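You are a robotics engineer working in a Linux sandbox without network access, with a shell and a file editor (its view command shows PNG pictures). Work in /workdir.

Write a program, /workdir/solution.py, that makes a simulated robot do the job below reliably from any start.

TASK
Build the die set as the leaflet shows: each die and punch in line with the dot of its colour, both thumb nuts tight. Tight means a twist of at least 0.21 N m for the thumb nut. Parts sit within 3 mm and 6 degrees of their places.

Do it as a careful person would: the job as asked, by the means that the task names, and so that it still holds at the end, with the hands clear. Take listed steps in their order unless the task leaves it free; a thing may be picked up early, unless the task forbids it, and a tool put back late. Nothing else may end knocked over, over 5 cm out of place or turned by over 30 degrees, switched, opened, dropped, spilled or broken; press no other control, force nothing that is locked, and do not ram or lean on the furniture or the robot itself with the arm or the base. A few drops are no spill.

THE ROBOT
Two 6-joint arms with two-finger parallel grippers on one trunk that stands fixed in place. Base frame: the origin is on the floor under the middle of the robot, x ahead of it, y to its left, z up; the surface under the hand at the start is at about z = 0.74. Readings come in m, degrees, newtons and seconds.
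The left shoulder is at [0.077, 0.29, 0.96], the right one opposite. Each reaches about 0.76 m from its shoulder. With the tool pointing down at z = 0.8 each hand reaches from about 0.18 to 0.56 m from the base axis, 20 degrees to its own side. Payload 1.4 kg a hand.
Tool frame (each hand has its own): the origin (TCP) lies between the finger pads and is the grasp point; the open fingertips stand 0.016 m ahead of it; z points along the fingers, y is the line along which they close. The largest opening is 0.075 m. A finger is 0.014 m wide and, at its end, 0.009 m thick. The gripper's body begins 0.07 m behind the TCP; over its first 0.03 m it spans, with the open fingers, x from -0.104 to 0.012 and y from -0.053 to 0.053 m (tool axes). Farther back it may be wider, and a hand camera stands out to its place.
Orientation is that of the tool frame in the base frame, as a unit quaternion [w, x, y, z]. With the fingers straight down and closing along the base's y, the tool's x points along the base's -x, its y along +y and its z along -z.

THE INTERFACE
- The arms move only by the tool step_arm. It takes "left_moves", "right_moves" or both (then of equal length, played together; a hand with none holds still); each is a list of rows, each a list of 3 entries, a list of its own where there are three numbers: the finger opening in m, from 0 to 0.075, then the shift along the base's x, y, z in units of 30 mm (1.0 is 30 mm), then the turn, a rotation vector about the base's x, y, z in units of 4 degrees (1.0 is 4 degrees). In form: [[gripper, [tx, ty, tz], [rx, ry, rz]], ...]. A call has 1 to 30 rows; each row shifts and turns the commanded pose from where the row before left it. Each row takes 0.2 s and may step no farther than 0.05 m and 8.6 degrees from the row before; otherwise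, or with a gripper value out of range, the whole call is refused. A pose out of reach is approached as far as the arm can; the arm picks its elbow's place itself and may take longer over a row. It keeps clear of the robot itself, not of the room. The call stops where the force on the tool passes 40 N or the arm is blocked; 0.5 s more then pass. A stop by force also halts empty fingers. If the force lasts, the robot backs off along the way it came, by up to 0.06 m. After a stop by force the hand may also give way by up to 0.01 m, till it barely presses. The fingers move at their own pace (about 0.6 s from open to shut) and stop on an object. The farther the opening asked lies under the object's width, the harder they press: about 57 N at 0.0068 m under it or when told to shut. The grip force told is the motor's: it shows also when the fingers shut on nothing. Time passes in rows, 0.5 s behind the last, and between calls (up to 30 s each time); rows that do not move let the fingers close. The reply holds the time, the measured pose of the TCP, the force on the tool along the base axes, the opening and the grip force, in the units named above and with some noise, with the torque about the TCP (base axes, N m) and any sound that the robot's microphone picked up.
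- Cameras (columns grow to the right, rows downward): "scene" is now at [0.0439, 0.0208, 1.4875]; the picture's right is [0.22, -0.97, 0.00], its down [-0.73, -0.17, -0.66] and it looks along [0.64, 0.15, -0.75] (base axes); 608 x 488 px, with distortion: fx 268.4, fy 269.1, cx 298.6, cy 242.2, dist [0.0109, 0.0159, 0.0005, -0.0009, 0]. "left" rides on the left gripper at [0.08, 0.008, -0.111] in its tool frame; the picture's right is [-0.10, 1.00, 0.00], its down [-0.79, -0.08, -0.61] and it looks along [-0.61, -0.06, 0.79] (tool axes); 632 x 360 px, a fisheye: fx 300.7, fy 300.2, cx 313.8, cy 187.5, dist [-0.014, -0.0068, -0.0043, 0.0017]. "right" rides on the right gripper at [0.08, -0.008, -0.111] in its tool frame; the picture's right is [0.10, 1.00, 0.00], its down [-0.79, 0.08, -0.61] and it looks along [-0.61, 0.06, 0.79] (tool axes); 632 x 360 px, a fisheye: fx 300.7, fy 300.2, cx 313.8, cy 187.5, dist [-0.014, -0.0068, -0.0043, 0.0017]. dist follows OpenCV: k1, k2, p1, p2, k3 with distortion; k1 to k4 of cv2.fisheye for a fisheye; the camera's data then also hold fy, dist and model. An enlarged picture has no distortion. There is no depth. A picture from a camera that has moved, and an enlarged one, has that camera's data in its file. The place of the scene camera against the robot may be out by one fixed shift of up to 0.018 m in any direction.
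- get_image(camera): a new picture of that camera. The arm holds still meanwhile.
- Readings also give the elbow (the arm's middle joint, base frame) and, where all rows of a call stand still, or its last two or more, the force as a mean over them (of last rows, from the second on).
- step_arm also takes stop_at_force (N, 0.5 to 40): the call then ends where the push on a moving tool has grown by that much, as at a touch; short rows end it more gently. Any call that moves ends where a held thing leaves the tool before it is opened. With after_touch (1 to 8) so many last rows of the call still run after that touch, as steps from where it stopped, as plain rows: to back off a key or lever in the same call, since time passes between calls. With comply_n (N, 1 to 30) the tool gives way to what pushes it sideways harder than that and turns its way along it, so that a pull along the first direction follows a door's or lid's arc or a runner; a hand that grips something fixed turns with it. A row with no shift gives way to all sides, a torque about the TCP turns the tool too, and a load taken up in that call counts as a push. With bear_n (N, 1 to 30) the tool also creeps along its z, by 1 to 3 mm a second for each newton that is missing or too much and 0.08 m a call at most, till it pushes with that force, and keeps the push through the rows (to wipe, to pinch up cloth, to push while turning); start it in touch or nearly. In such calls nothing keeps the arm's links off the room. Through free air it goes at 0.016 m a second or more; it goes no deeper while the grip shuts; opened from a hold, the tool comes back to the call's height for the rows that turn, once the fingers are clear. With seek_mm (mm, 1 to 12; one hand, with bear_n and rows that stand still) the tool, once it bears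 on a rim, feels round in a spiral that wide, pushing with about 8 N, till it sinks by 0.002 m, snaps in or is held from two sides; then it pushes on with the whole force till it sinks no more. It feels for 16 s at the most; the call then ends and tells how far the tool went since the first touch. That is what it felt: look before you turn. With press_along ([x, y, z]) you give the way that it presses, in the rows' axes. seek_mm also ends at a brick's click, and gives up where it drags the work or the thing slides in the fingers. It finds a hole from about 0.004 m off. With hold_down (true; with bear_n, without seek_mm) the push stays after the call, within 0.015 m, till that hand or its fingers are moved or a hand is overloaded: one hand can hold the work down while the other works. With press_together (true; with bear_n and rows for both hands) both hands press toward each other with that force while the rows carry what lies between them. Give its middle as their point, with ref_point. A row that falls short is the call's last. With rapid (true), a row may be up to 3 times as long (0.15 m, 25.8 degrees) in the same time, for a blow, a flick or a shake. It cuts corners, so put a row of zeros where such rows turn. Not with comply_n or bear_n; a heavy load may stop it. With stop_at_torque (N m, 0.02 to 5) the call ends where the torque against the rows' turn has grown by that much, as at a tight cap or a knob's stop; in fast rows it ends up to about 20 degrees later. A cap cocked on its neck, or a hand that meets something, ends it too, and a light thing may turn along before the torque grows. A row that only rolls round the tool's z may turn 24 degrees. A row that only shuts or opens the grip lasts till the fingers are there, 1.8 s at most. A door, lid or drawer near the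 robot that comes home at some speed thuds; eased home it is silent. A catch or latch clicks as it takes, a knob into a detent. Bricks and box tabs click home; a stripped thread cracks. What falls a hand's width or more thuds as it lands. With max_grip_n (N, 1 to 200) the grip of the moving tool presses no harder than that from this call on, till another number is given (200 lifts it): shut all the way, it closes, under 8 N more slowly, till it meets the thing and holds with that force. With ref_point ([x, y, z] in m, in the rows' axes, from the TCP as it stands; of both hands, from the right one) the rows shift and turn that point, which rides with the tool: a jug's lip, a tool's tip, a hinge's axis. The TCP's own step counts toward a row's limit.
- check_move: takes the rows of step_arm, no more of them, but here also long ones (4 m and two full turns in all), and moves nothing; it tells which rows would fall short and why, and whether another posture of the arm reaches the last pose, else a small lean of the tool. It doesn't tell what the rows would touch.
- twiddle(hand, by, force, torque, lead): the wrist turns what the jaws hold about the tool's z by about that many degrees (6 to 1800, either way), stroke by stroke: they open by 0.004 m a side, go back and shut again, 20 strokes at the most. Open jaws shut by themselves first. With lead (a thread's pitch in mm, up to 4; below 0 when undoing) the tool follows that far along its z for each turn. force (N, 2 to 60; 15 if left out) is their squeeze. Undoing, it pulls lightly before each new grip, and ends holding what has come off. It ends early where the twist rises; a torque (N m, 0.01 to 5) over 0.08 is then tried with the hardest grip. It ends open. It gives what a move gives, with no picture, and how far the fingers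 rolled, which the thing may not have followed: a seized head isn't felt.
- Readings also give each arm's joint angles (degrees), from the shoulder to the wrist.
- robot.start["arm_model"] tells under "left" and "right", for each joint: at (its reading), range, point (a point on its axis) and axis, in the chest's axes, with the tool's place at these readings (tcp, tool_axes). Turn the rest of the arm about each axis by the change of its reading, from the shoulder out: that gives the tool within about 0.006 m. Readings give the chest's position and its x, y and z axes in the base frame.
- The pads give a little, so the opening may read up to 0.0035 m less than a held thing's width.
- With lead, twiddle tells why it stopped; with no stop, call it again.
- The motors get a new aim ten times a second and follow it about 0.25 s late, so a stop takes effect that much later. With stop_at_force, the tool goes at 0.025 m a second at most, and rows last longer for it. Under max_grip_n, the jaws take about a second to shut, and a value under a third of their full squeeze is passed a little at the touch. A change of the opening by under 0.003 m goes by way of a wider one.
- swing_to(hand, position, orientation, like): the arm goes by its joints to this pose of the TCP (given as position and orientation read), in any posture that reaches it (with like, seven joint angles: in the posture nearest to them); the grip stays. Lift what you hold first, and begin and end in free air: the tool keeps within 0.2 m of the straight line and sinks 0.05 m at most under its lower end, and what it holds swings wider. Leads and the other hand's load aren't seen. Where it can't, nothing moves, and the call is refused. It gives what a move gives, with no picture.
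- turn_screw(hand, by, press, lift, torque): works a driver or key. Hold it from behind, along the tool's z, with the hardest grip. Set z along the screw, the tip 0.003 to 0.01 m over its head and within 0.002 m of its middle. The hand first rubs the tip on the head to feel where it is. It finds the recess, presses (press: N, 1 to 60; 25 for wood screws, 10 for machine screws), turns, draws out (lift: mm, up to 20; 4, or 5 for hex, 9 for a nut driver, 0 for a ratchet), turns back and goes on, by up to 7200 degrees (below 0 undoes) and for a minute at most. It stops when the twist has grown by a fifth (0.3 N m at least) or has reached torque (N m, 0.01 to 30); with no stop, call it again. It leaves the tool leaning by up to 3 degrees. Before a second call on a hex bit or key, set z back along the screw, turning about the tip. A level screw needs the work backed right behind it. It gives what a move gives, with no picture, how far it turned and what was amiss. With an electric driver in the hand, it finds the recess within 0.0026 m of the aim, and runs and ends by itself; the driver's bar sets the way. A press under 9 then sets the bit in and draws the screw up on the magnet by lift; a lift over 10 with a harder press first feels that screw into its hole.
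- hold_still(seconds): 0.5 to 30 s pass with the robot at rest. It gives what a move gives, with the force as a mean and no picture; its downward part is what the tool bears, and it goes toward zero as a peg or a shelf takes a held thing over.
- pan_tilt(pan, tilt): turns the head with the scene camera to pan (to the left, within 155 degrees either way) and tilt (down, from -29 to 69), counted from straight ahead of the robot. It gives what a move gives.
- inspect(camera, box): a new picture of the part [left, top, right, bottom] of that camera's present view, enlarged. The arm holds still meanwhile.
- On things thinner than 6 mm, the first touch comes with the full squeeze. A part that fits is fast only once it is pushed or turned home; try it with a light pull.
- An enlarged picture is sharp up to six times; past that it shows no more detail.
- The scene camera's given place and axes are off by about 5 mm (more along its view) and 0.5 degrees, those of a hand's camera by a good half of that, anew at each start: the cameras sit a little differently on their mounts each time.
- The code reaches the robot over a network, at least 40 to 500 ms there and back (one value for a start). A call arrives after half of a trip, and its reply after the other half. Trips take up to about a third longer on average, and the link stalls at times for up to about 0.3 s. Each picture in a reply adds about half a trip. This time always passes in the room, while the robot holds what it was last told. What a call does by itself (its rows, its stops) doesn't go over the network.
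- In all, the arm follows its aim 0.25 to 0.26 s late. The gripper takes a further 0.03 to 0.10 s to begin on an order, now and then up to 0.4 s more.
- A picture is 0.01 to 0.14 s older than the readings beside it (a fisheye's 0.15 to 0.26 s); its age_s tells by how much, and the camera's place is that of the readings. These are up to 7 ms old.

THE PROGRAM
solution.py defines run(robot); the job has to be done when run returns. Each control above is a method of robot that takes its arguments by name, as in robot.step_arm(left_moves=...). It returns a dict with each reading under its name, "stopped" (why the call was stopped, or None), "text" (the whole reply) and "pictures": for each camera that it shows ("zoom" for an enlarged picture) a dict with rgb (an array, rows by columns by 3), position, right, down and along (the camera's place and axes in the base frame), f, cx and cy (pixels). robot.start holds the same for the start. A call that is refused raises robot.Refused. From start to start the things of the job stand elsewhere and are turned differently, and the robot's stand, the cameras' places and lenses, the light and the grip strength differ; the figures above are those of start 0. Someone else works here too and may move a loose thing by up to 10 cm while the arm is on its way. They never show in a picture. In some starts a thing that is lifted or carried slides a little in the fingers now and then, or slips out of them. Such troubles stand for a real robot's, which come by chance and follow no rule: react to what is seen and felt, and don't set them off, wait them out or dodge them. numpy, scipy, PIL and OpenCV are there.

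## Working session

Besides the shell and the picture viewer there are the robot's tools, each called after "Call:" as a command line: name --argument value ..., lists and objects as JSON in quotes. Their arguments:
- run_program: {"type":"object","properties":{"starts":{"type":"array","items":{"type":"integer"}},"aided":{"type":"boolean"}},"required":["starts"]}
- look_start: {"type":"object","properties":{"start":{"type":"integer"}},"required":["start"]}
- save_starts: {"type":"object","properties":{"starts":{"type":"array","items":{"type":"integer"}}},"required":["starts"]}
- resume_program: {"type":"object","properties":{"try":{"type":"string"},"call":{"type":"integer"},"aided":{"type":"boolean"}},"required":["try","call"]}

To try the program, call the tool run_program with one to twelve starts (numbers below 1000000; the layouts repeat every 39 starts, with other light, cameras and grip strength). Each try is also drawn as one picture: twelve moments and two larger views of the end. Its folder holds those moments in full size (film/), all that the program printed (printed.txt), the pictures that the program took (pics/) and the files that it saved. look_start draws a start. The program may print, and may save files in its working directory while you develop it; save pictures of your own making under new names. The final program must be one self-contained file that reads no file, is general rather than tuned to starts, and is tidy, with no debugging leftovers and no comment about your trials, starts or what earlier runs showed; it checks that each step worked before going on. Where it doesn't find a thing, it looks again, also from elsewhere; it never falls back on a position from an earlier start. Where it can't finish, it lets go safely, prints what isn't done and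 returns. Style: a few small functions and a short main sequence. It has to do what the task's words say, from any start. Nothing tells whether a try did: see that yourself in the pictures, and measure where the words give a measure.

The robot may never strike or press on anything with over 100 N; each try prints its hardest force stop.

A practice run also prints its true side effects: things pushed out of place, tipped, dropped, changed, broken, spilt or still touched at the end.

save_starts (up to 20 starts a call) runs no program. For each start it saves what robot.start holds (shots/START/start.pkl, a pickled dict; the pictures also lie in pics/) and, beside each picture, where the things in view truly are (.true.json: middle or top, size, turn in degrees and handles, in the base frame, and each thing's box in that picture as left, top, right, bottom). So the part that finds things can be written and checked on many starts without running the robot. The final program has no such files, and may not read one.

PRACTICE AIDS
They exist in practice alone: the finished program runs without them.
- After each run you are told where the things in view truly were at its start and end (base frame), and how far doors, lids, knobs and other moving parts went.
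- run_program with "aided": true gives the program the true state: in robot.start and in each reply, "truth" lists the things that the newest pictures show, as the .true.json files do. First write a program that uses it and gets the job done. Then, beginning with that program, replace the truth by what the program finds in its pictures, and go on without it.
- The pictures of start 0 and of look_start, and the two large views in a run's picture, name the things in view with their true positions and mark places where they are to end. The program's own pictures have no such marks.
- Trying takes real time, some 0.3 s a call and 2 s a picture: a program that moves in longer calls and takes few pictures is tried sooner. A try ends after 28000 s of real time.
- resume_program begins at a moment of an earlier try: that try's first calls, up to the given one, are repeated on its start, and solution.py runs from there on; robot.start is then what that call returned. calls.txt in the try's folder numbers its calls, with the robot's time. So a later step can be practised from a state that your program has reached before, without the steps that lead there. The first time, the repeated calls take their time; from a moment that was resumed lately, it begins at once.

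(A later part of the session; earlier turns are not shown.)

```bash
cd /workdir && ls && wc -l src/*.py && cat src/10_geometry.py src/20_shapes.py
```

```text
build.py
c1.py
c2.py
core.py
dv.py
g1.py
g2.py
g3.py
k1.py
k2.py
kin.py
l1.py
mont.py
pics
runs
s1.py
s2.py
shots
solution.py
src
start0
sub.py
t1.py
t2.py
t3.py
t_mask.py
t_plan.py
t_survey.py
tmp
vlib.py
x1.py
x2.py
x3.py
x3h.py
x4.py
x5.py
x6.py
xlib.py
  149 src/10_geometry.py
  139 src/20_shapes.py
  137 src/30_belief.py
  232 src/40_vision.py
  214 src/50_world.py
  205 src/60_arm.py
  174 src/70_plan.py
 1250 total
"""Builds the die set: dies, spacers, stripper plate, springs, punch plate, punches, top plate, nuts.

One Kalman filter holds the poses of all things together with the errors of both arms and all
cameras. Pictures correct it by fitting the edges of simple shapes. Every part is picked and
fitted under the eye of the hand camera, and checked before the next one is begun.
"""
from collections import namedtuple
from functools import cache, cached_property
from itertools import permutations, product

import cv2
import numpy as np
from numpy.linalg import inv, norm
from scipy.spatial import ConvexHull
from scipy.spatial.transform import Rotation

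MM, DEG = 0.001, np.pi / 180
X, Y, Z = 0, 1, 2
BENCH_Z = 0.74


class Trouble(Exception):
    """A step did not work."""


# ---------------------------------------------------------------- poses (4 x 4, or stacks of them)

def shift(x=0.0, y=0.0, z=0.0):
    pose = np.zeros(np.broadcast(x, y, z).shape + (4, 4)) + np.eye(4)
    pose[..., X, 3], pose[..., Y, 3], pose[..., Z, 3] = x, y, z
    return pose


def turn(axis, angle):
    pose = np.zeros(np.shape(angle) + (4, 4)) + np.eye(4)
    i, j = (axis + 1) % 3, (axis + 2) % 3
    pose[..., i, i] = pose[..., j, j] = np.cos(angle)
    pose[..., j, i], pose[..., i, j] = np.sin(angle), -np.sin(angle)
    return pose


def make_pose(position, rotation):
    pose = shift(*position)
    pose[:3, :3] = rotation.as_matrix()
    return pose


def nudge(pose, twist):
    """The pose shifted by twist[:3] and turned about its own origin by twist[3:]."""
    moved = shift(*(pose[:3, 3] + twist[:3]))
    moved[:3, :3] = cv2.Rodrigues(np.asarray(twist[3:], float))[0] @ pose[:3, :3]
    return moved


def gap(goal, pose):
    """The twist that nudges the pose to the goal."""
    spin = Rotation.from_matrix(goal[:3, :3] @ pose[:3, :3].T).as_rotvec()
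    return np.r_[goal[:3, 3] - pose[:3, 3], spin]


def carry(pose, points):
    return points @ np.swapaxes(pose[..., :3, :3], -1, -2) + pose[..., None, :3, 3]


def lever(arm):
    """Maps a body's twist about one point to its twist about the point that far from it."""
    matrix = np.eye(6)
    matrix[:3, 3:] = [[0, arm[2], -arm[1]], [-arm[2], 0, arm[0]], [arm[1], -arm[0], 0]]
    return matrix


def axes(pose):
    """Maps a twist in the pose's own axes to its parent's axes."""
    matrix = np.zeros((6, 6))
    matrix[:3, :3] = matrix[3:, 3:] = pose[:3, :3]
    return matrix


def heading(pose):
    return np.arctan2(pose[..., Y, X], pose[..., X, X])


def lean(pose):
    """The angle between the pose's z and its parent's."""
    return np.arccos(np.clip(pose[..., Z, Z], -1, 1))


def sigmas(shift_mm, turn_deg):
    return np.r_[np.broadcast_to(shift_mm, 3) * MM, np.broadcast_to(turn_deg, 3) * DEG]


# ---------------------------------------------------------------- kinematics

SIDES = {"left": 1, "right": -1}
JOINT_RANGE = np.array([[-148, 173], [-88, 118], [2, 175], [-88, 88], [2, 178], [-118, 118]]) * DEG
SHOULDER, SHOULDER_OUT = np.array([0.06, 0.3, 0.96]), 0.02
UPPER_ARM, FOREARM, FOREARM_BEND, WRIST = 0.264, 0.2522, 13.761 * DEG, 0.074
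FLANGE_TO_TCP = shift(0.044, 0, 0.1663)


def links(side, q):
    """The frames of the six joints and of the tool."""
    q = np.moveaxis(q, -1, 0)
    frames = [shift(*SHOULDER * [1, side, 1]) @ turn(Z, -side * q[0])]
    for step in (shift(x=SHOULDER_OUT) @ turn(Y, q[1]),
                 shift(z=UPPER_ARM) @ turn(Y, q[2] - FOREARM_BEND),
                 shift(z=FOREARM) @ turn(Y, q[3] + FOREARM_BEND),
                 shift(z=WRIST) @ turn(X, side * (np.pi / 2 - q[4])),
                 turn(Z, -side * q[5]),
                 FLANGE_TO_TCP):
        frames.append(frames[-1] @ step)
    return frames


def joint_twists(side, frames):
    """The tool's twist for each joint's turning, as columns."""
    spins = np.array([frame[:3, axis] * sign for frame, axis, sign
                      in zip(frames, (Z, Y, Y, Y, X, Z), (-side, 1, 1, 1, -side, -side))])
    arms = frames[-1][:3, 3] - np.array([frame[:3, 3] for frame in frames[:6]])
    return np.c_[np.cross(spins, arms), spins].T


def joints_for(side, tool):
    """Joint angles for a tool pose, and the length of reach that is left (below 0: too far)."""
    wrist = (tool @ inv(FLANGE_TO_TCP))[..., :3, 3] - SHOULDER * [1, side, 1]
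    azimuth = np.arctan2(wrist[..., Y], wrist[..., X])
    hand = turn(Z, -azimuth) @ tool
    pitch = np.arctan2(hand[..., X, Z], hand[..., Z, Z]) % (2 * np.pi)
    out = np.hypot(wrist[..., X], wrist[..., Y]) - SHOULDER_OUT - WRIST * np.sin(pitch)
    up = wrist[..., Z] - WRIST * np.cos(pitch)
    span = np.hypot(out, up)
    elbow = np.arccos(np.clip((span ** 2 - UPPER_ARM ** 2 - FOREARM ** 2) / (2 * UPPER_ARM * FOREARM), -1, 1))
    lift = np.arctan2(out, up) - np.arctan2(FOREARM * np.sin(elbow), UPPER_ARM + FOREARM * np.cos(elbow))
    q = [-side * azimuth, lift, elbow + FOREARM_BEND, pitch - lift - elbow - FOREARM_BEND,
         np.pi / 2 + side * np.arcsin(np.clip(hand[..., Y, Z], -1, 1)),
         -side * np.arctan2(hand[..., Y, X], hand[..., Y, Y])]
    return np.stack(q, -1), UPPER_ARM + FOREARM - span


def gravity_torques(side, frames):
    """Roughly what the arm's own weight does at each joint, in N m."""
    places = [frame[:3, 3] for frame in frames]
    middles = [(places[1] + places[2]) / 2, (places[2] + places[3]) / 2, (places[3] + places[4]) / 2,
               places[4], places[5] + 0.076 * frames[5][:3, Z]]
    weights = np.outer([1.4, 1.0, 0.45, 0.4, 0.9], [0, 0, -9.81])
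    spins = joint_twists(side, frames)[3:].T
    return np.array([np.cross(np.array(middles) - places[j], weights)[max(j - 1, 0):].sum(0) @ spins[j]
                     for j in range(6)])


# ---------------------------------------------------------------- shapes (given in mm)

class Solid:
    """A convex body: its corners, its bounding planes and points on its skin."""

    def __init__(self, corners_mm):
        self.corners = np.array(corners_mm, float) * MM
        self.hull = ConvexHull(self.corners)
        planes = np.unique(self.hull.equations.round(6), axis=0)
        self.planes = np.resize(planes, (max(16, len(planes)), 4))

    def skin(self, spacing):
        points = []
        for a, b, c in self.corners[self.hull.simplices]:
            steps = int(max(norm(a - b), norm(b - c), norm(c - a)) / spacing) + 1
            u, v = np.array([(i, j) for i in range(steps + 1) for j in range(steps + 1 - i)]).T / steps
            points.append(a + np.outer(u, b - a) + np.outer(v, c - a))
        points = np.vstack([self.corners] + points)
        return points[np.unique((points / spacing).round(), axis=0, return_index=True)[1]]


def box(xs, ys, zs):
    return Solid(list(product(xs, ys, zs)))


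def ring(radius, z, x=0, y=0, count=28):
    """Points round a level circle and their tangents."""
    angles = (np.arange(count) + 0.5) * 2 * np.pi / count
    cos, sin = np.cos(angles), np.sin(angles)
    return np.c_[x + radius * cos, y + radius * sin, z + 0 * cos] * MM, np.c_[-sin, cos, 0 * cos]


def line(start, end):
    """Points along a straight edge and their tangents."""
    start, end = np.array(start, float), np.array(end, float)
    count = int(np.clip(norm(end - start) / 3, 6, 30))
    along = (np.arange(count)[:, None] + 0.5) / count
    return (start + along * (end - start)) * MM, np.tile((end - start) / norm(end - start), (count, 1))


def rim(half_x, half_y, z, corner=7):
    """The four sides of a level rectangle with rounded corners."""
    x, y = half_x - corner, half_y - corner
    return ([line((-x, s * half_y, z), (x, s * half_y, z)) for s in (-1, 1)]
            + [line((s * half_x, -y, z), (s * half_x, y, z)) for s in (-1, 1)])


Drum = namedtuple("Drum", "radius foot top x", defaults=[0])


class Shape:
    """The solids and edges of a thing, about the middle of its foot. The first solid bears its paint."""

    def __init__(self, solids=(), drums=(), edges=(), painted=None):
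        self.drums, self.edges = drums, list(edges)
        self.solids = list(solids) + [
            Solid(np.vstack([ring(d.radius, z, d.x, count=12)[0] for z in (d.foot, d.top)]) / MM) for d in drums]
        self.corners = np.vstack([solid.corners for solid in self.solids])
        self.height = self.corners[:, Z].max()
        if painted is None:
            painted = self.solids[0].skin(np.ptp(self.solids[0].corners, axis=0).min() / 3)
        self.painted = np.random.default_rng(0).permutation(painted)[:120]

    @cached_property
    def skin(self):
        return np.vstack([solid.skin(5 * MM) for solid in self.solids])

    def outline(self, eye):
        """Points, tangents and edge numbers of the edges, with the drums' flanks as seen from the eye."""
        edges = list(self.edges)
        for d in self.drums:
            x, y = eye[X] / MM - d.x, eye[Y] / MM
            for side in (-1, 1) if np.hypot(x, y) > 1.5 * d.radius else ():
                angle = np.arctan2(y, x) + side * np.arccos(d.radius / np.hypot(x, y))
                flank = d.x + d.radius * np.cos(angle), d.radius * np.sin(angle)
                edges.append(line((*flank, d.foot + 1), (*flank, d.top - 1)))
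        numbers = np.concatenate([np.full(len(points), i) for i, (points, _) in enumerate(edges)])
        return np.vstack([e[0] for e in edges]), np.vstack([e[1] for e in edges]), numbers


STATIONS, PILLARS, DOT_ROW = (-37.5, -12.5, 12.5, 37.5), (-63, 63), -31
HOLDER_SEATS = list(product((-60, -20, 20, 60), (-22, 22)))
BASE_TOP, STUD_TOP, HOLDER_TOP, RAIL_TOP = 24, 128, 58, 12


def plate(thickness, punch_holes):
    holes = [ring(7.4, thickness, x) for x in PILLARS] + [ring(r, thickness, x, count=16) for x, r in punch_holes]
    return Shape([box((-80, 80), (-21, 21), (0, thickness))],
                 edges=rim(79.6, 20.6, thickness) + rim(80, 21, 0.3) + holes)


def sleeve(height):
    return Shape(drums=[Drum(11, 0, height)], edges=[ring(r, z) for r in (11, 7) for z in (0, height)])


SHAPES = {
    "base": Shape([box((-85, 85), (-40, 40), (0, BASE_TOP))],
                  [Drum(r, foot, top, x) for x in PILLARS for r, foot, top in ((6, BASE_TOP, 107), (4, 109, STUD_TOP))],
                  rim(84.5, 39.5, BASE_TOP) + [ring(3, STUD_TOP, x, count=12) for x in PILLARS]
                  + [ring(r, BASE_TOP, x, y, 16) for x in STATIONS for r, y in ((8.4, 0), (6, DOT_ROW))]),
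    "holder": Shape([box((-82, 82), (-40, 40), (0, HOLDER_TOP))],
                    edges=rim(81.6, 39.6, HOLDER_TOP) + rim(82, 40, 2)),
    "rack": Shape([box((x - 6, x + 6), (-105, 105), (0, RAIL_TOP)) for x in (-50, 50)],
                  edges=[line((x, -100, z), (x, 100, z)) for x in (-56, -44, 44, 56) for z in (0, RAIL_TOP)]),
    "leaflet": Shape([Solid([(x, y, z) for x, z in ((0, 0), (-2, 3), (154, 259), (200, 0)) for y in (-211, 211)])],
                     edges=[line((-2, -205, 3), (-2, 205, 3))]
                     + [line((-2, y, 3), (76, y, 131)) for y in (-211, 211)],
                     painted=np.vstack([line((-8, -230, 0), (-8, 230, 0))[0]]
                                       + [line((0, y, 0), (40, y, 0))[0] for y in (-222, 222)])),
    "die": Shape(drums=[Drum(9.5, 12, 24), Drum(7, 0, 12)],
                 edges=[ring(9.4, 24), ring(5, 24, count=16), ring(9.5, 12), ring(7, 0)]),
    "punch": Shape(drums=[Drum(7.5, 51, 61), Drum(4, 0, 51)], edges=[ring(7.4, 61), ring(7.5, 51), ring(4, 0)]),
    "spacer": sleeve(16),
    "spring": sleeve(32),
    "nut": Shape(drums=[Drum(15, 6, 16), Drum(9, 0, 6)],
                 edges=[ring(14.6, 16), ring(4.4, 16, count=16), ring(15, 6), ring(9, 0)]),
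    "stripper plate": plate(8, [(x, 4.8) for x in STATIONS]),
    "punch plate": plate(10, [(x, 4.8) for x in STATIONS]),
    "top plate": plate(12, []),
}


@cache
def finger(side, opening):
    """One finger in the tool frame, as two solids, for an opening in mm."""
    def section(z, back, front, thickness):
        return [(x, side * (opening / 2 + y), z) for x in (back, front) for y in (0, thickness)]

    return [Solid(section(16.5, -7, 6.5, 6) + section(-12, -31, 10, 10)),
            Solid(section(-12, -31, 10, 10) + section(-32, -54, 11, 18) + section(-64, -104, 12, 27))]


PALM = box((-104, 12), (-53, 53), (-100, -64))
CAMERA_HOUSING = box((12, 98), (-26, 26), (-135, -95))
FINGER_OUTLINES = Shape([PALM], edges=[
    line(*[(x, side * (37.5 + y), z) for x, y, z in ends]) for side in (-1, 1) for ends in (
        [(4, 0, 16.6), (-5, 0, 16.6)], [(-8, 0, 14.5), (-26, 0, -6.5)], [(6.8, 2.4, 12.5), (10, 4.6, -13)])])
```

```bash
cd /workdir && cat src/30_belief.py src/40_vision.py
```

```text
# ---------------------------------------------------------------- what is believed, and how surely

class Belief:
    """A Kalman filter over the errors of all frames."""
    SIZE = 220

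    def __init__(self):
        self.mean, self.cov, self.used = np.zeros(self.SIZE), np.zeros((self.SIZE, self.SIZE)), 0

    def add(self, spread, mean=0.0):
        slot = slice(self.used, self.used + len(spread))
        self.used += len(spread)
        self.mean[slot], self.cov[slot, slot] = mean, np.diag(np.square(spread))
        return slot

    def fade(self, slot, keep, spread):
        """Keeps a share of some errors, and adds new doubt to them."""
        self.mean[slot] *= keep
        self.cov[slot] *= np.reshape(keep, (-1, 1))
        self.cov[:, slot] *= keep
        self.cov[slot, slot] += np.diag(np.square(spread))

    def learn(self, jacobian, information, pull):
        """Takes in a measurement of jacobian @ error, given in information form."""
        cross = self.cov @ jacobian.T
        gain = cross @ inv(np.eye(len(pull)) + information @ jacobian @ cross)
        self.mean += gain @ pull
        self.cov -= gain @ information @ cross.T
        self.cov = (self.cov + self.cov.T) / 2


class Frame:
    """An uncertain pose that rides on another one, or stands in the robot's base frame."""

    def __init__(self, belief, parent=None, local=np.eye(4), spread=np.zeros(6)):
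        self.belief, self.parent, self.local, self.slot = belief, parent, local, belief.add(spread)

    def locate(self):
        """The pose in the base frame, and how it depends on the errors."""
        above, jacobian = self.parent.locate() if self.parent else (np.eye(4), np.zeros((6, Belief.SIZE)))
        pose = above @ nudge(self.local, self.belief.mean[self.slot])
        jacobian = lever(pose[:3, 3] - above[:3, 3]) @ jacobian
        jacobian[:, self.slot] += axes(above)
        return pose, jacobian

    @property
    def pose(self):
        return self.locate()[0]

    def seen_from(self, other):
        pose, jacobian = self.locate()
        if other is None:
            return pose, jacobian
        origin, drift = other.locate()
        return inv(origin) @ pose, axes(origin).T @ (jacobian - lever(pose[:3, 3] - origin[:3, 3]) @ drift)

    def doubt(self, other):
        """The covariance of the pose as seen from the other frame."""
        jacobian = self.seen_from(other)[1]
        return jacobian @ self.belief.cov @ jacobian.T

    def put(self, parent, local, spread):
        """Forgets what was known and starts from this pose."""
        self.parent, self.local = parent, local
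        self.belief.fade(self.slot, np.zeros(6), spread)

    def loosen(self, spread):
        self.belief.fade(self.slot, np.ones(6), spread)

    def hand_to(self, parent):
        """Lets the frame ride on another parent from now on, keeping what is known."""
        self.local, jacobian = self.seen_from(parent)
        self.parent, change = parent, np.eye(Belief.SIZE)
        change[self.slot] = jacobian
        self.belief.mean[self.slot] = 0
        self.belief.cov = change @ self.belief.cov @ change.T

    def pin(self, other, points, axis, value, spread):
        """Takes in that these points of the frame have that coordinate in the other frame."""
        pose, jacobian = self.seen_from(other)
        places = carry(pose, np.array(points, float))
        rows = np.array([lever(place - pose[:3, 3])[axis] for place in places]) @ jacobian
        self.belief.learn(rows, np.eye(len(rows)) / spread ** 2, (value - places[:, axis]) / spread ** 2)


class Thing(Frame):
    def __init__(self, belief, kind, paint=None):
        super().__init__(belief)
        self.kind, self.paint, self.shape, self.found = kind, paint, SHAPES[kind], False

    def __str__(self):
        return f"{self.paint} {self.kind}"


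class Tool(Frame):
    """A hand's true TCP: the joints as read, plus their offsets, play, sag and a wandering rest."""
    WANDER = 0.13 * DEG

    def __init__(self, belief, side, q):
        super().__init__(belief, spread=sigmas(3, 0.6))
        self.side, self.q, self.way = side, q, np.zeros(6)
        self.offset = belief.add(np.full(6, 2.0 * DEG))
        self.play = belief.add(np.full(6, 0.12 * DEG), -0.2 * DEG)
        self.sag = belief.add(np.array([0, 0.1, 0.1, 0.2, 0.2, 0.2]) * DEG, np.array([0, 0, 0, 0.25, 0, 0]) * DEG)
        self.wander = belief.add(np.full(6, self.WANDER))

    def moved(self, q):
        step = q - self.q
        self.q, self.way = q, np.clip(self.way + step / (0.25 * DEG), -1, 1)
        keep = np.exp(-(np.abs(step) + 0.3 * np.abs(step).max()) / 0.35)
        self.belief.fade(self.wander, keep, self.WANDER * np.sqrt(1 - keep ** 2))

    def locate(self, q=None, way=None):
        q, way = (self.q, self.way) if q is None else (q, way)
        terms = ((self.offset, 1), (self.wander, 1), (self.play, way),
                 (self.sag, gravity_torques(self.side, links(self.side, q))))
        frames = links(self.side, q + sum(self.belief.mean[slot] * by for slot, by in terms))
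        root = shift(*SHOULDER * [1, self.side, 1])
        pose = nudge(root, self.belief.mean[self.slot]) @ inv(root) @ frames[-1]
        jacobian, twists = np.zeros((6, Belief.SIZE)), joint_twists(self.side, frames)
        jacobian[:, self.slot] = lever(pose[:3, 3] - root[:3, 3])
        for slot, by in terms:
            jacobian[:, slot] = twists * by
        return pose, jacobian

    def rough_joints(self, poses):
        """About what the joints read with the tool truly at these poses, and the reach that is left."""
        root, mean = shift(*SHOULDER * [1, self.side, 1]), self.belief.mean
        q, reach = joints_for(self.side, root @ inv(nudge(root, mean[self.slot])) @ poses)
        return q - mean[self.offset], reach

    def exact_joints(self, pose, way):
        """What the joints read with the tool truly at the pose, when they came there that way."""
        aim = self.rough_joints(pose)[0]
        return 2 * aim - self.rough_joints(self.locate(aim, way)[0])[0]


# ---------------------------------------------------------------- fitting shapes to pictures

BENCH_RGB = np.array([85, 125, 110])
PAINTS = {  # ranges of hue, saturation and brightness, with the bench balanced to BENCH_RGB
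    "bench": ((140, 180), (0.2, 0.45), (0.15, 1)),
    "green": ((105, 148), (0.27, 1), (0.15, 1)),
    "red": ((-25, 11), (0.28, 1), (0.15, 1)),
    "yellow": ((36, 65), (0.3, 1), (0.3, 1)),
    "blue": ((205, 238), (0.42, 1), (0.2, 1)),
    "purple": ((243, 300), (0.25, 1), (0.08, 1)),
    "orange": ((10, 33), (0.6, 1), (0.25, 1)),
    "bronze": ((12, 95), (0.25, 1), (0.05, 1)),
    "black": ((180, 300), (0, 0.6), (0, 0.45)),
    "silver": ((185, 300), (0, 0.45), (0.25, 1)),
}
Fit = namedtuple("Fit", "score pose information pull")
NO_FIT = Fit(0.0, None, None, None)


def camera_pose(picture):
    sides = np.array([picture["right"], picture["down"], picture["along"]]).T
    return make_pose(picture["position"], Rotation.from_matrix(sides))


def hidden(points, eye, bodies):
    """Which points cannot be seen from the eye; each body is given by its planes."""
    planes = np.array(bodies)
    at_eye = planes[..., :3] @ eye + planes[..., 3] + 0.3 * MM
    slope = np.tensordot(points - eye, planes[..., :3], (1, 2))
    crossing = -at_eye / np.where(slope == 0, 1e-12, slope)
    enters = np.where(slope < 0, crossing, 0).max(2)
    leaves = np.where(slope < 0, 1, crossing).min(2)
    return (enters < np.minimum(leaves, 1)).any(1)


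def window_mean(images, numbers, pixels, reach):
    """The mean of the windows round these pixels, each cut from its own half-size image."""
    total = np.zeros((2 * reach + 1, 2 * reach + 1), np.float32)
    for number, (u, v) in zip(numbers, (pixels / 2 - reach).round().astype(int).tolist()):
        top, left = max(-v, 0), max(-u, 0)
        window = images[number][v + top:max(v + len(total), 0), u + left:max(u + len(total), 0)]
        total[top:top + window.shape[0], left:left + window.shape[1]] += window
    return total / len(pixels)


class View:
    """A picture without distortion, and the frame of its camera."""

    def __init__(self, rgb, focal, centre, camera):
        self.rgb, self.focal, self.centre, self.camera = rgb, focal, np.array(centre), camera
        self.size, self.masks = np.array(rgb.shape[1::-1]), {}
        self.image = cv2.GaussianBlur(255 * (rgb.astype(np.float32) / 255) ** 0.75, (0, 0), 0.7)

    def project(self, points):
        return self.centre + self.focal * points[..., :2] / np.maximum(points[..., 2:], 0.01)

    def on_level(self, pixels, z):
        """Where the rays through these pixels meet the height z."""
        pose = self.camera.pose
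        rays = np.c_[(pixels - self.centre) / self.focal, np.ones(len(pixels))] @ pose[:3, :3].T
        return pose[:3, 3] + rays * (z - pose[Z, 3]) / rays[:, 2:]

    def shows(self, points, bodies):
        pixels = self.project(points)
        return ((pixels > 3) & (pixels < self.size - 4)).all(1) & ~hidden(points, np.zeros(3), bodies)

    @cached_property
    def hsv(self):
        smooth = cv2.GaussianBlur(self.rgb.astype(np.float32) / 255, (0, 0), 0.8)
        hue, saturation, value = cv2.split(cv2.cvtColor(smooth, cv2.COLOR_RGB2HSV))
        bench = (np.abs(hue - 160) < 22) & (np.abs(saturation - 0.32) < 0.12) & (value > 0.2)
        if bench.mean() > 0.03:
            gain = BENCH_RGB / 255 / np.median(smooth[bench][::7], axis=0)
            smooth *= gain / gain.mean() * np.clip(gain.mean(), 0.7, 1.3)
        return cv2.split(cv2.cvtColor(np.minimum(smooth, 1), cv2.COLOR_RGB2HSV))

    def mask(self, paint):
        if paint not in self.masks:
            ((low, high), saturations, values), (hue, saturation, value) = PAINTS[paint], self.hsv
            fits = ((hue >= low) & (hue <= high)) | (hue >= low + 360)
            if saturations[0] == 0:
                fits |= saturation < 0.14
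            for channel, (least, most) in ((saturation, saturations), (value, values)):
                fits &= (channel >= least) & (channel <= most)
            self.masks[paint] = fits.astype(np.uint8)
        return self.masks[paint]

    @cached_property
    def ridges(self):
        """At half size and for eight directions, how near each pixel is to an edge across it."""
        small = cv2.resize(self.image, None, fx=0.5, fy=0.5, interpolation=cv2.INTER_AREA)
        dx, dy = (cv2.Sobel(small, cv2.CV_32F, *order) / 8 for order in ((1, 0), (0, 1)))
        across = [norm(dx * float(np.cos(a)) + dy * float(np.sin(a)), axis=2) for a in np.arange(8) * np.pi / 8]
        maps = []
        for k in range(8):
            strength = np.maximum(across[k] - across[k - 4], 0)
            near = cv2.GaussianBlur(cv2.dilate(strength / (strength + 6), np.ones((3, 3))), (0, 0), 1)
            maps.append(near - 0.7 * cv2.blur(near, (21, 21)))
        return maps

    def edges_near(self, pixels, normals, reach):
        """For each pixel, the place and strength of the likeliest edge along its normal."""
        steps = np.arange(-reach - 1, reach + 1.1, 0.5)
        probes = pixels[:, None] + steps[:, None] * normals[:, None]
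        tangents = normals[:, None, ::-1] * [1, -1]
        profile = sum(cv2.remap(self.image, (probes + aside * tangents).astype(np.float32), None, cv2.INTER_LINEAR,
                                borderMode=cv2.BORDER_REPLICATE) for aside in (-1, 0, 1)) / 3
        slope, steps = norm(profile[:, 2:] - profile[:, :-2], axis=2), steps[2:-2]
        before, here, after = slope[:, :-2], slope[:, 1:-1], slope[:, 2:]
        worth = np.sqrt(here) * (here >= before) * (here >= after) * np.exp(-0.7 * (steps / reach) ** 2)
        best = np.arange(len(pixels)), worth.argmax(1)
        bend = np.minimum(before[best] - 2 * here[best] + after[best], -1e-6)
        offsets = steps[best[1]] + np.clip(0.25 * (before[best] - after[best]) / bend, -0.5, 0.5)
        return pixels + offsets[:, None] * normals, here[best] * (worth[best] > 0)


class Fitter:
    """Fits a shape to a view. Poses are in the camera's frame: the guess, nudged by root @ whims."""
    EDGE_SLACK, SHARP = 0.15 * MM, 3.0

    def __init__(self, view, shape, paint, guess, doubt, bodies):
        self.view, self.shape, self.paint, self.guess, self.bodies = view, shape, paint, guess, bodies
        spreads, ways = np.linalg.eigh(doubt)
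        self.root = ways * np.sqrt(np.maximum(spreads, 0))
        self.choose_edges(np.zeros(6))

    def pose(self, whims):
        return nudge(self.guess, self.root @ whims)

    def visible(self, pose, points):
        own = [solid.planes @ inv(pose) for solid in self.shape.solids]
        return self.view.shows(carry(pose, points), self.bodies + own)

    def choose_edges(self, whims):
        pose = self.pose(whims)
        points, tangents, numbers = self.shape.outline(inv(pose)[:3, 3])
        shown = self.visible(pose, points)
        self.points, self.tangents = points[shown], tangents[shown]
        self.members = numbers[shown, None] == np.unique(numbers[shown])
        return len(self.points) >= 12

    def linearise(self, whims):
        """The edge points' pixels and normals, and how far a twist moves them along these."""
        pose = self.pose(whims)
        points = carry(pose, self.points)
        pixels = self.view.project(points)
        along = self.view.project(points + 0.1 * MM * self.tangents @ pose[:3, :3].T) - pixels
        normals = along[:, ::-1] * [1, -1] / (norm(along, axis=1, keepdims=True) + 1e-12)
        depth = points[:, 2:]
        push = self.view.focal / depth * np.c_[normals, -(normals * points[:, :2]).sum(1, keepdims=True) / depth]
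        return pixels, normals, np.c_[push, np.cross(points - pose[:3, 3], push)]

    def solve(self, whims, targets, trust, scale):
        """Robust steps that draw the edge points to their targets; each edge may be a little off as a whole."""
        slack = 0.15 + self.EDGE_SLACK * self.view.focal / self.guess[Z, 3]
        share = self.members @ np.minimum(1, 10 / self.members.sum(0))
        unknowns = np.r_[whims, np.zeros(self.members.shape[1])]
        for step in range(4):
            pixels, normals, jacobian = self.linearise(unknowns[:6])
            design = np.c_[jacobian @ self.root, slack * self.members]
            misses = ((targets - pixels) * normals).sum(1) - design[:, 6:] @ unknowns[6:]
            weights = trust * share / (1 + (misses / (scale * (2 if step == 0 else 1))) ** 2) / scale ** 2
            normal = design.T @ (design * weights[:, None]) + np.eye(len(unknowns))
            change = np.linalg.solve(normal, design.T @ (weights * misses) - unknowns)
            unknowns, misses = unknowns + change, misses - design @ change
        full = np.c_[jacobian, design[:, 6:]]
        inner = full.T @ (full * weights[:, None])
        information = inner[:6, :6] - inner[:6, 6:] @ np.linalg.solve(normal[6:, 6:], inner[6:, :6])
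        seen = np.c_[jacobian, design[:, 6:]].T @ (weights * (misses + design @ unknowns))
        pull = seen[:6] - inner[:6, 6:] @ np.linalg.solve(normal[6:, 6:], seen[6:])
        return unknowns, misses, information, pull

    def refine(self, whims, reach):
        noise = 0.3 + 0.04 * MM * self.view.focal / self.guess[Z, 3]
        for step, span in enumerate(np.geomspace(reach, 2 + 2 * noise, 5)):
            if step in (0, 3) and not self.choose_edges(whims):
                return NO_FIT
            targets, strengths = self.view.edges_near(*self.linearise(whims)[:2], span)
            trust = strengths ** 2 / (strengths ** 2 + (1.5 * self.SHARP) ** 2)
            scale = noise if step == 4 else max(noise, span / 4)
            unknowns, misses, information, pull = self.solve(whims, targets, trust, scale)
            whims = unknowns[:6]
        held = (strengths > self.SHARP) & (np.abs(misses) < 1.6 * noise)
        score = held.mean() - 0.004 * whims @ whims - 0.02 * np.mean(unknowns[6:] ** 2)
        return Fit(score * min(1.0, self.paint_share(self.pose(whims)) / 0.5), self.pose(whims), information, pull)

    def painted(self, pose):
        return self.shape.painted[self.visible(pose, self.shape.painted) & bool(self.paint)]

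    def paint_share(self, pose):
        pixels = self.view.project(carry(pose, self.painted(pose))).round().astype(int)
        return self.view.mask(self.paint)[pixels[:, 1], pixels[:, 0]].mean() if len(pixels) else 1.0

    def votes(self, whims, reach, painted):
        """How well the outline matches for each shift of it, in steps of two pixels."""
        pixels, normals, _ = self.linearise(whims)
        ways = np.round(np.arctan2(normals[:, 1], normals[:, 0]) * 8 / np.pi).astype(int) % 8
        votes = window_mean(self.view.ridges, ways, pixels, reach)
        if len(painted):
            spots = self.view.project(carry(self.pose(whims), painted))
            votes += 0.4 * window_mean([self.view.mask(self.paint)[::2, ::2]], [0] * len(spots), spots, reach)
        return pixels, votes

    def starts(self, slides, count):
        """The likeliest poses when the guess may be far off; slides maps whims to the shift in the picture."""
        reach = int(min(1.7 * norm(slides, 2), 90)) + 2
        steps = np.moveaxis(np.mgrid[-reach:reach + 1, -reach:reach + 1][::-1], 0, -1) * 2.0
        penalty = 0.006 * (steps @ inv(slides @ slides.T + 4 * np.eye(2)) * steps).sum(2)
        unslide = np.eye(6) - np.linalg.pinv(slides) @ slides
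        found, painted = [], self.painted(self.guess)
        for whims in np.r_[np.zeros((1, 6)), np.random.default_rng(0).normal(size=(count, 6)) * 1.2] @ unslide:
            pixels, votes = self.votes(whims, reach, painted)
            votes = votes - penalty - 0.003 * whims @ whims
            best = np.unravel_index(votes.argmax(), votes.shape)
            found.append((votes[best], whims + np.linalg.pinv(slides) @ steps[best], pixels + steps[best]))
        found.sort(key=lambda entry: -entry[0])
        return [self.solve(whims, targets, 1.0, 3.0)[0][:6] for _, whims, targets in found[:1 + min(count // 8, 2)]]

    def run(self):
        if len(self.points) < 12:
            return NO_FIT
        _, normals, jacobian = self.linearise(np.zeros(6))
        moves = jacobian @ self.root
        spread = np.sqrt((moves ** 2).sum(1).mean())
        starts = [np.zeros(6)]
        if spread > 2:
            slides = np.linalg.solve(normals.T @ normals + 0.1 * np.eye(2), normals.T @ moves)
            warp = np.sqrt(((moves - normals @ slides) ** 2).sum(1).mean())
            starts = self.starts(slides, int(min(warp ** 2, 50)))
        return max((self.refine(whims, np.clip(3 + 2 * spread, 4, 7)) for whims in starts), key=lambda fit: fit.score)
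```

```bash
cd /workdir && cat src/50_world.py
```

```text
# ---------------------------------------------------------------- the bench and what is on it

COLOURS = ("green", "red", "yellow", "blue")
KIT = ([("base", "silver"), ("holder", "silver"), ("punch plate", "silver"), ("stripper plate", "black"),
        ("top plate", "orange")] + list(product(("die", "punch"), COLOURS))
       + 2 * [("spacer", "bronze"), ("spring", "purple"), ("nut", "black")])
STAND = box((-200, 168), (-430, 430), (860, 892))
GOOD_FIT, SURE_FIT = 0.45, 0.62
Rest = namedtuple("Rest", "parent local spread")


def is_flat(thing):
    return thing.kind.endswith("plate") or thing.kind in ("base", "holder")


def on_floor(shape, attitude, z):
    """The attitude, raised or lowered till the shape rests at the height z."""
    return shift(z=z - carry(attitude, shape.corners)[:, Z].min()) @ attitude


class World:
    def __init__(self):
        self.belief, self.arms, self.furniture = Belief(), [], [STAND]
        self.kit = [Thing(self.belief, kind, paint) for kind, paint in KIT]
        self.base, self.holder = self.kit[:2]
        self.leaflet, self.rack = Thing(self.belief, "leaflet", "bench"), Thing(self.belief, "rack")
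        self.head, self.bench = Frame(self.belief), None

    def things(self):
        return [thing for thing in self.kit + [self.leaflet, self.rack] if thing.found]

    def parts(self, kind, paint=None):
        return [thing for thing in self.kit if thing.kind == kind and paint in (None, thing.paint)]

    def solids(self, but):
        """(solid, pose) pairs for the furniture and all things but one."""
        poses = [(self.furniture, np.eye(4))] + [(t.shape.solids, t.pose) for t in self.things() if t is not but]
        return [(solid, pose) for solids, pose in poses for solid in solids]

    def bodies(self, origin, but):
        """The planes of all that can block the sight, in the frame of the origin."""
        hands = [(solid, pose) for arm in self.arms for pose in [arm.tool.pose] for solid in arm.blinds()]
        return [solid.planes @ inv(pose) @ origin for solid, pose in self.solids(but) + hands]

    def fit(self, view, thing, bodies=None, slack=np.zeros(6)):
        guess, jacobian = thing.seen_from(view.camera)
        added = jacobian[:, thing.slot] * slack
        doubt = jacobian @ self.belief.cov @ jacobian.T + added @ added.T
        return Fitter(view, thing.shape, thing.paint, guess, doubt,
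                      bodies or self.bodies(view.camera.pose, thing)).run()

    def accept(self, view, thing, fit):
        self.belief.learn(thing.seen_from(view.camera)[1], fit.information, fit.pull)

    def observe(self, view, thing, slack=None):
        """Corrects the belief by the thing's edges; tells whether it was seen. It may have moved by the slack."""
        fit = self.fit(view, thing)
        if slack is not None and fit.score < 0.75:
            moved = self.fit(view, thing, slack=slack)
            if moved.score > max(fit.score + 0.12, GOOD_FIT + 0.05):
                fit = moved
                thing.loosen(slack)
        if fit.score > GOOD_FIT:
            self.accept(view, thing, fit)
        return fit.score > GOOD_FIT

    def set_bench(self, view):
        """Finds the bench as the largest patch of its colour, and with it the wall and the leaflet."""
        mask = cv2.morphologyEx(view.mask("bench"), cv2.MORPH_OPEN, np.ones((3, 3)))
        patches = cv2.findContours(mask, cv2.RETR_EXTERNAL, cv2.CHAIN_APPROX_NONE)[0]
        if mask.mean() < 0.02:
            raise Trouble("the bench is not in sight")
        middle, (length, depth), yaw = footprint(view.on_level(max(patches, key=cv2.contourArea)[:, 0], BENCH_Z))
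        self.bench = shift(*middle, BENCH_Z) @ turn(Z, yaw % np.pi - np.pi / 2)
        self.bench_half = np.array([depth, length]) / 2
        back = depth / 2 / MM
        self.furniture = [STAND] + [Solid(carry(self.bench, solid.corners) / MM) for solid in (
            box((-back - 5, back + 5), (-1200, 1200), (-30, 0)), box((back - 5, 600), (-1200, 1200), (0, 700)))]
        self.leaflet.put(None, self.bench @ shift(-0.01), sigmas([15, 40, 0], [0, 0, 1.5]))
        self.leaflet.found = True

    def on_bench(self, points, margin=0.0):
        return (np.abs(carry(inv(self.bench), points)[..., :2]) < self.bench_half - margin).all(-1)

    def patches(self, view, thing):
        """Outlines of what has the thing's paint and is not explained by something else."""
        mask, to_camera = view.mask(thing.paint).copy(), inv(view.camera.pose)

        def outline(pose, corners):
            return cv2.convexHull(view.project(carry(to_camera @ pose, corners)).astype(np.int32))

        over_bench = box(*np.outer(self.bench_half / MM, (-1, 1)), (0, 40)).corners
        mask &= cv2.fillConvexPoly(np.zeros_like(mask), outline(self.bench, over_bench), 1)
        for other in self.things():
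            inside = cv2.fillConvexPoly(np.zeros_like(mask), outline(other.pose, other.shape.solids[0].corners), 1)
            if other is self.leaflet or other.paint == thing.paint or cv2.mean(mask, inside)[0] > 0.3:
                mask[inside > 0] = 0
        mask = cv2.morphologyEx(mask, cv2.MORPH_CLOSE, np.ones((3, 3)))
        mask = cv2.morphologyEx(mask, cv2.MORPH_OPEN, np.ones((9, 9) if is_flat(thing) else (3, 3)))
        return [patch[:, 0] for patch in cv2.findContours(mask, cv2.RETR_EXTERNAL, cv2.CHAIN_APPROX_NONE)[0]]

    def flat_rests(self, view, thing, patch):
        loose = thing.kind.endswith("plate")
        for z in BENCH_Z + MM * np.array([0, RAIL_TOP] if loose else [0]):
            middle, _, yaw = footprint(view.on_level(patch, z + thing.shape.solids[0].corners[:, Z].max()))
            for flip in (0, np.pi) if thing is self.base else (0,):
                yield Rest(None, shift(*middle, z) @ turn(Z, yaw + flip),
                           sigmas([8, 8, 4], [7, 4, 4]) if loose else sigmas([10, 10, 0], [0, 0, 4]))

    def round_rests(self, view, thing, patch, upright):
        spot = cv2.convexHull(patch)[:, 0]
        spot = np.array([cv2.minEnclosingCircle(spot)[0]])
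        painted = thing.shape.solids[0].corners.mean(0)[None]
        if upright and thing.kind in ("die", "punch") and self.holder.found:
            for x, y in HOLDER_SEATS:
                seat = shift(x * MM, y * MM, HOLDER_TOP * MM - thing.shape.drums[0].foot * MM)
                head = carry(self.holder.pose @ seat, painted)
                if norm(view.on_level(spot, head[0, Z]) - head) < 10 * MM:
                    yield Rest(self.holder, seat, sigmas([0.5, 0.5, 0.3], [0.5, 0.5, 0]))
        attitudes = [np.eye(4)] if upright else [turn(X, np.pi)] + [
            turn(Z, yaw) @ turn(Y, np.pi / 2) for yaw in np.arange(12) * np.pi / 6]
        for attitude, floor in product(attitudes, [None] + [t for t in self.things() if is_flat(t)]):
            top = carry(floor.pose, floor.shape.solids[0].corners) if floor else None
            pose = on_floor(thing.shape, attitude, top[:, Z].max() if floor else BENCH_Z)
            head = carry(pose, painted)[0]
            pose = shift(*view.on_level(spot, head[Z])[0] - head) @ pose
            if not floor or cv2.pointPolygonTest(cv2.convexHull(top[:, :2].astype(np.float32)), pose[:2, 3], False) > 0:
                lying = abs(attitude[Z, Z]) < 0.5
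                yield Rest(None, pose, sigmas([3, 3, 1], [3, 3, 10]) if lying else sigmas([3, 3, 0], 0))

    def best_rest(self, view, thing, rests):
        """Of (patch, rest) pairs, the rest whose edges fit the view best."""
        best, bodies = (NO_FIT, None), self.bodies(view.camera.pose, thing)
        for patch, rest in rests:
            thing.put(*rest)
            corners = view.project(carry(thing.seen_from(view.camera)[0], thing.shape.solids[0].corners))
            share = cv2.contourArea(patch) / cv2.contourArea(cv2.convexHull(corners.astype(np.float32)))
            if 0.25 < share < 2.2:
                self.anchor(thing, view.camera)
                fit = self.fit(view, thing, bodies)
                fit = fit._replace(score=fit.score - 0.15 * max(0.0, abs(np.log(share)) - 0.2))
                best = max(best, (fit, rest), key=lambda pair: pair[0].score)
        return best

    def anchor(self, thing, camera):
        """Lets a thing that was placed by a picture share the errors of that picture's camera."""
        if thing.parent is None:
            pose, drift = camera.locate()
            ray = thing.local[:3, 3] - pose[:3, 3]
            along_level = np.diag([1.0, 1, 1, 0, 0, 1])
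            along_level[:3, Z] -= ray / ray[Z]
            change = np.eye(Belief.SIZE)
            change[thing.slot] += along_level @ lever(ray) @ drift
            self.belief.cov = change @ self.belief.cov @ change.T

    def search(self, view, thing):
        """Looks for the thing all over the view, however it lies."""
        thing.found = False
        patches = self.patches(view, thing)
        if is_flat(thing):
            fit, rest = self.best_rest(view, thing, [(p, r) for p in patches for r in self.flat_rests(view, thing, p)])
        else:
            fit, rest = NO_FIT, None
            for upright in (True, False):
                if fit.score < SURE_FIT:
                    rests = [(p, r) for p in patches for r in self.round_rests(view, thing, p, upright)]
                    other, its_rest = self.best_rest(view, thing, rests)
                    if other.score > fit.score + (0 if upright else 0.1):
                        fit, rest = other, its_rest
        if fit.score > GOOD_FIT:
            thing.put(*rest)
            self.anchor(thing, view.camera)
            self.accept(view, thing, fit)
            thing.found = True
        return fit

    def find_rack(self, view):
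        """The rack is looked for under the stripper plate."""
        pose = self.parts("stripper plate")[0].pose
        self.rack.put(None, shift(*pose[:2, 3], BENCH_Z) @ turn(Z, heading(pose)), sigmas([5, 10, 0], [0, 0, 2]))
        self.anchor(self.rack, view.camera)
        self.rack.found = self.observe(view, self.rack)

    def read_dots(self, view):
        """The colours of the base's dots, along its x."""
        def share(colour, x):
            pixels = view.project(carry(self.base.seen_from(view.camera)[0], ring(3, BASE_TOP, x, DOT_ROW)[0]))
            return view.mask(colour)[tuple(pixels.round().astype(int).T[::-1])].mean()

        shares = {(colour, x): share(colour, x) for colour, x in product(COLOURS, STATIONS)}
        order = max(permutations(COLOURS), key=lambda colours: sum(map(shares.get, zip(colours, STATIONS))))
        if sorted(map(shares.get, zip(order, STATIONS)))[1] < 0.3:
            raise Trouble("the dots on the base cannot be read")
        return dict(zip(order, STATIONS))


def footprint(points):
    """The middle, the long and the short side, and the long side's heading of the rectangle round the points."""
    middle, sides, angle = cv2.minAreaRect(points[:, :2].astype(np.float32))
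    return middle, sorted(sides, reverse=True), (angle + 90 * (sides[0] < sides[1])) * DEG


def mosaic(pictures, camera, focal=1000):
    """Joins enlarged pictures that were taken from one place."""
    spans = np.array([[(corner - np.array([p["cx"], p["cy"]])) * focal / p["f"]
                       for corner in (0, np.array(p["rgb"].shape[1::-1]) - 1)] for p in pictures])
    centre = -np.floor(spans[:, 0].min(0))
    rgb = np.zeros((*np.ceil(spans[:, 1].max(0) + centre).astype(int)[::-1], 3), np.uint8)
    for picture, (start, _) in zip(pictures, spans):
        cv2.warpAffine(picture["rgb"], np.c_[np.eye(2) * focal / picture["f"], start + centre], rgb.shape[1::-1], rgb,
                       cv2.INTER_LINEAR, cv2.BORDER_TRANSPARENT)
    return View(rgb, focal, centre, camera)
```

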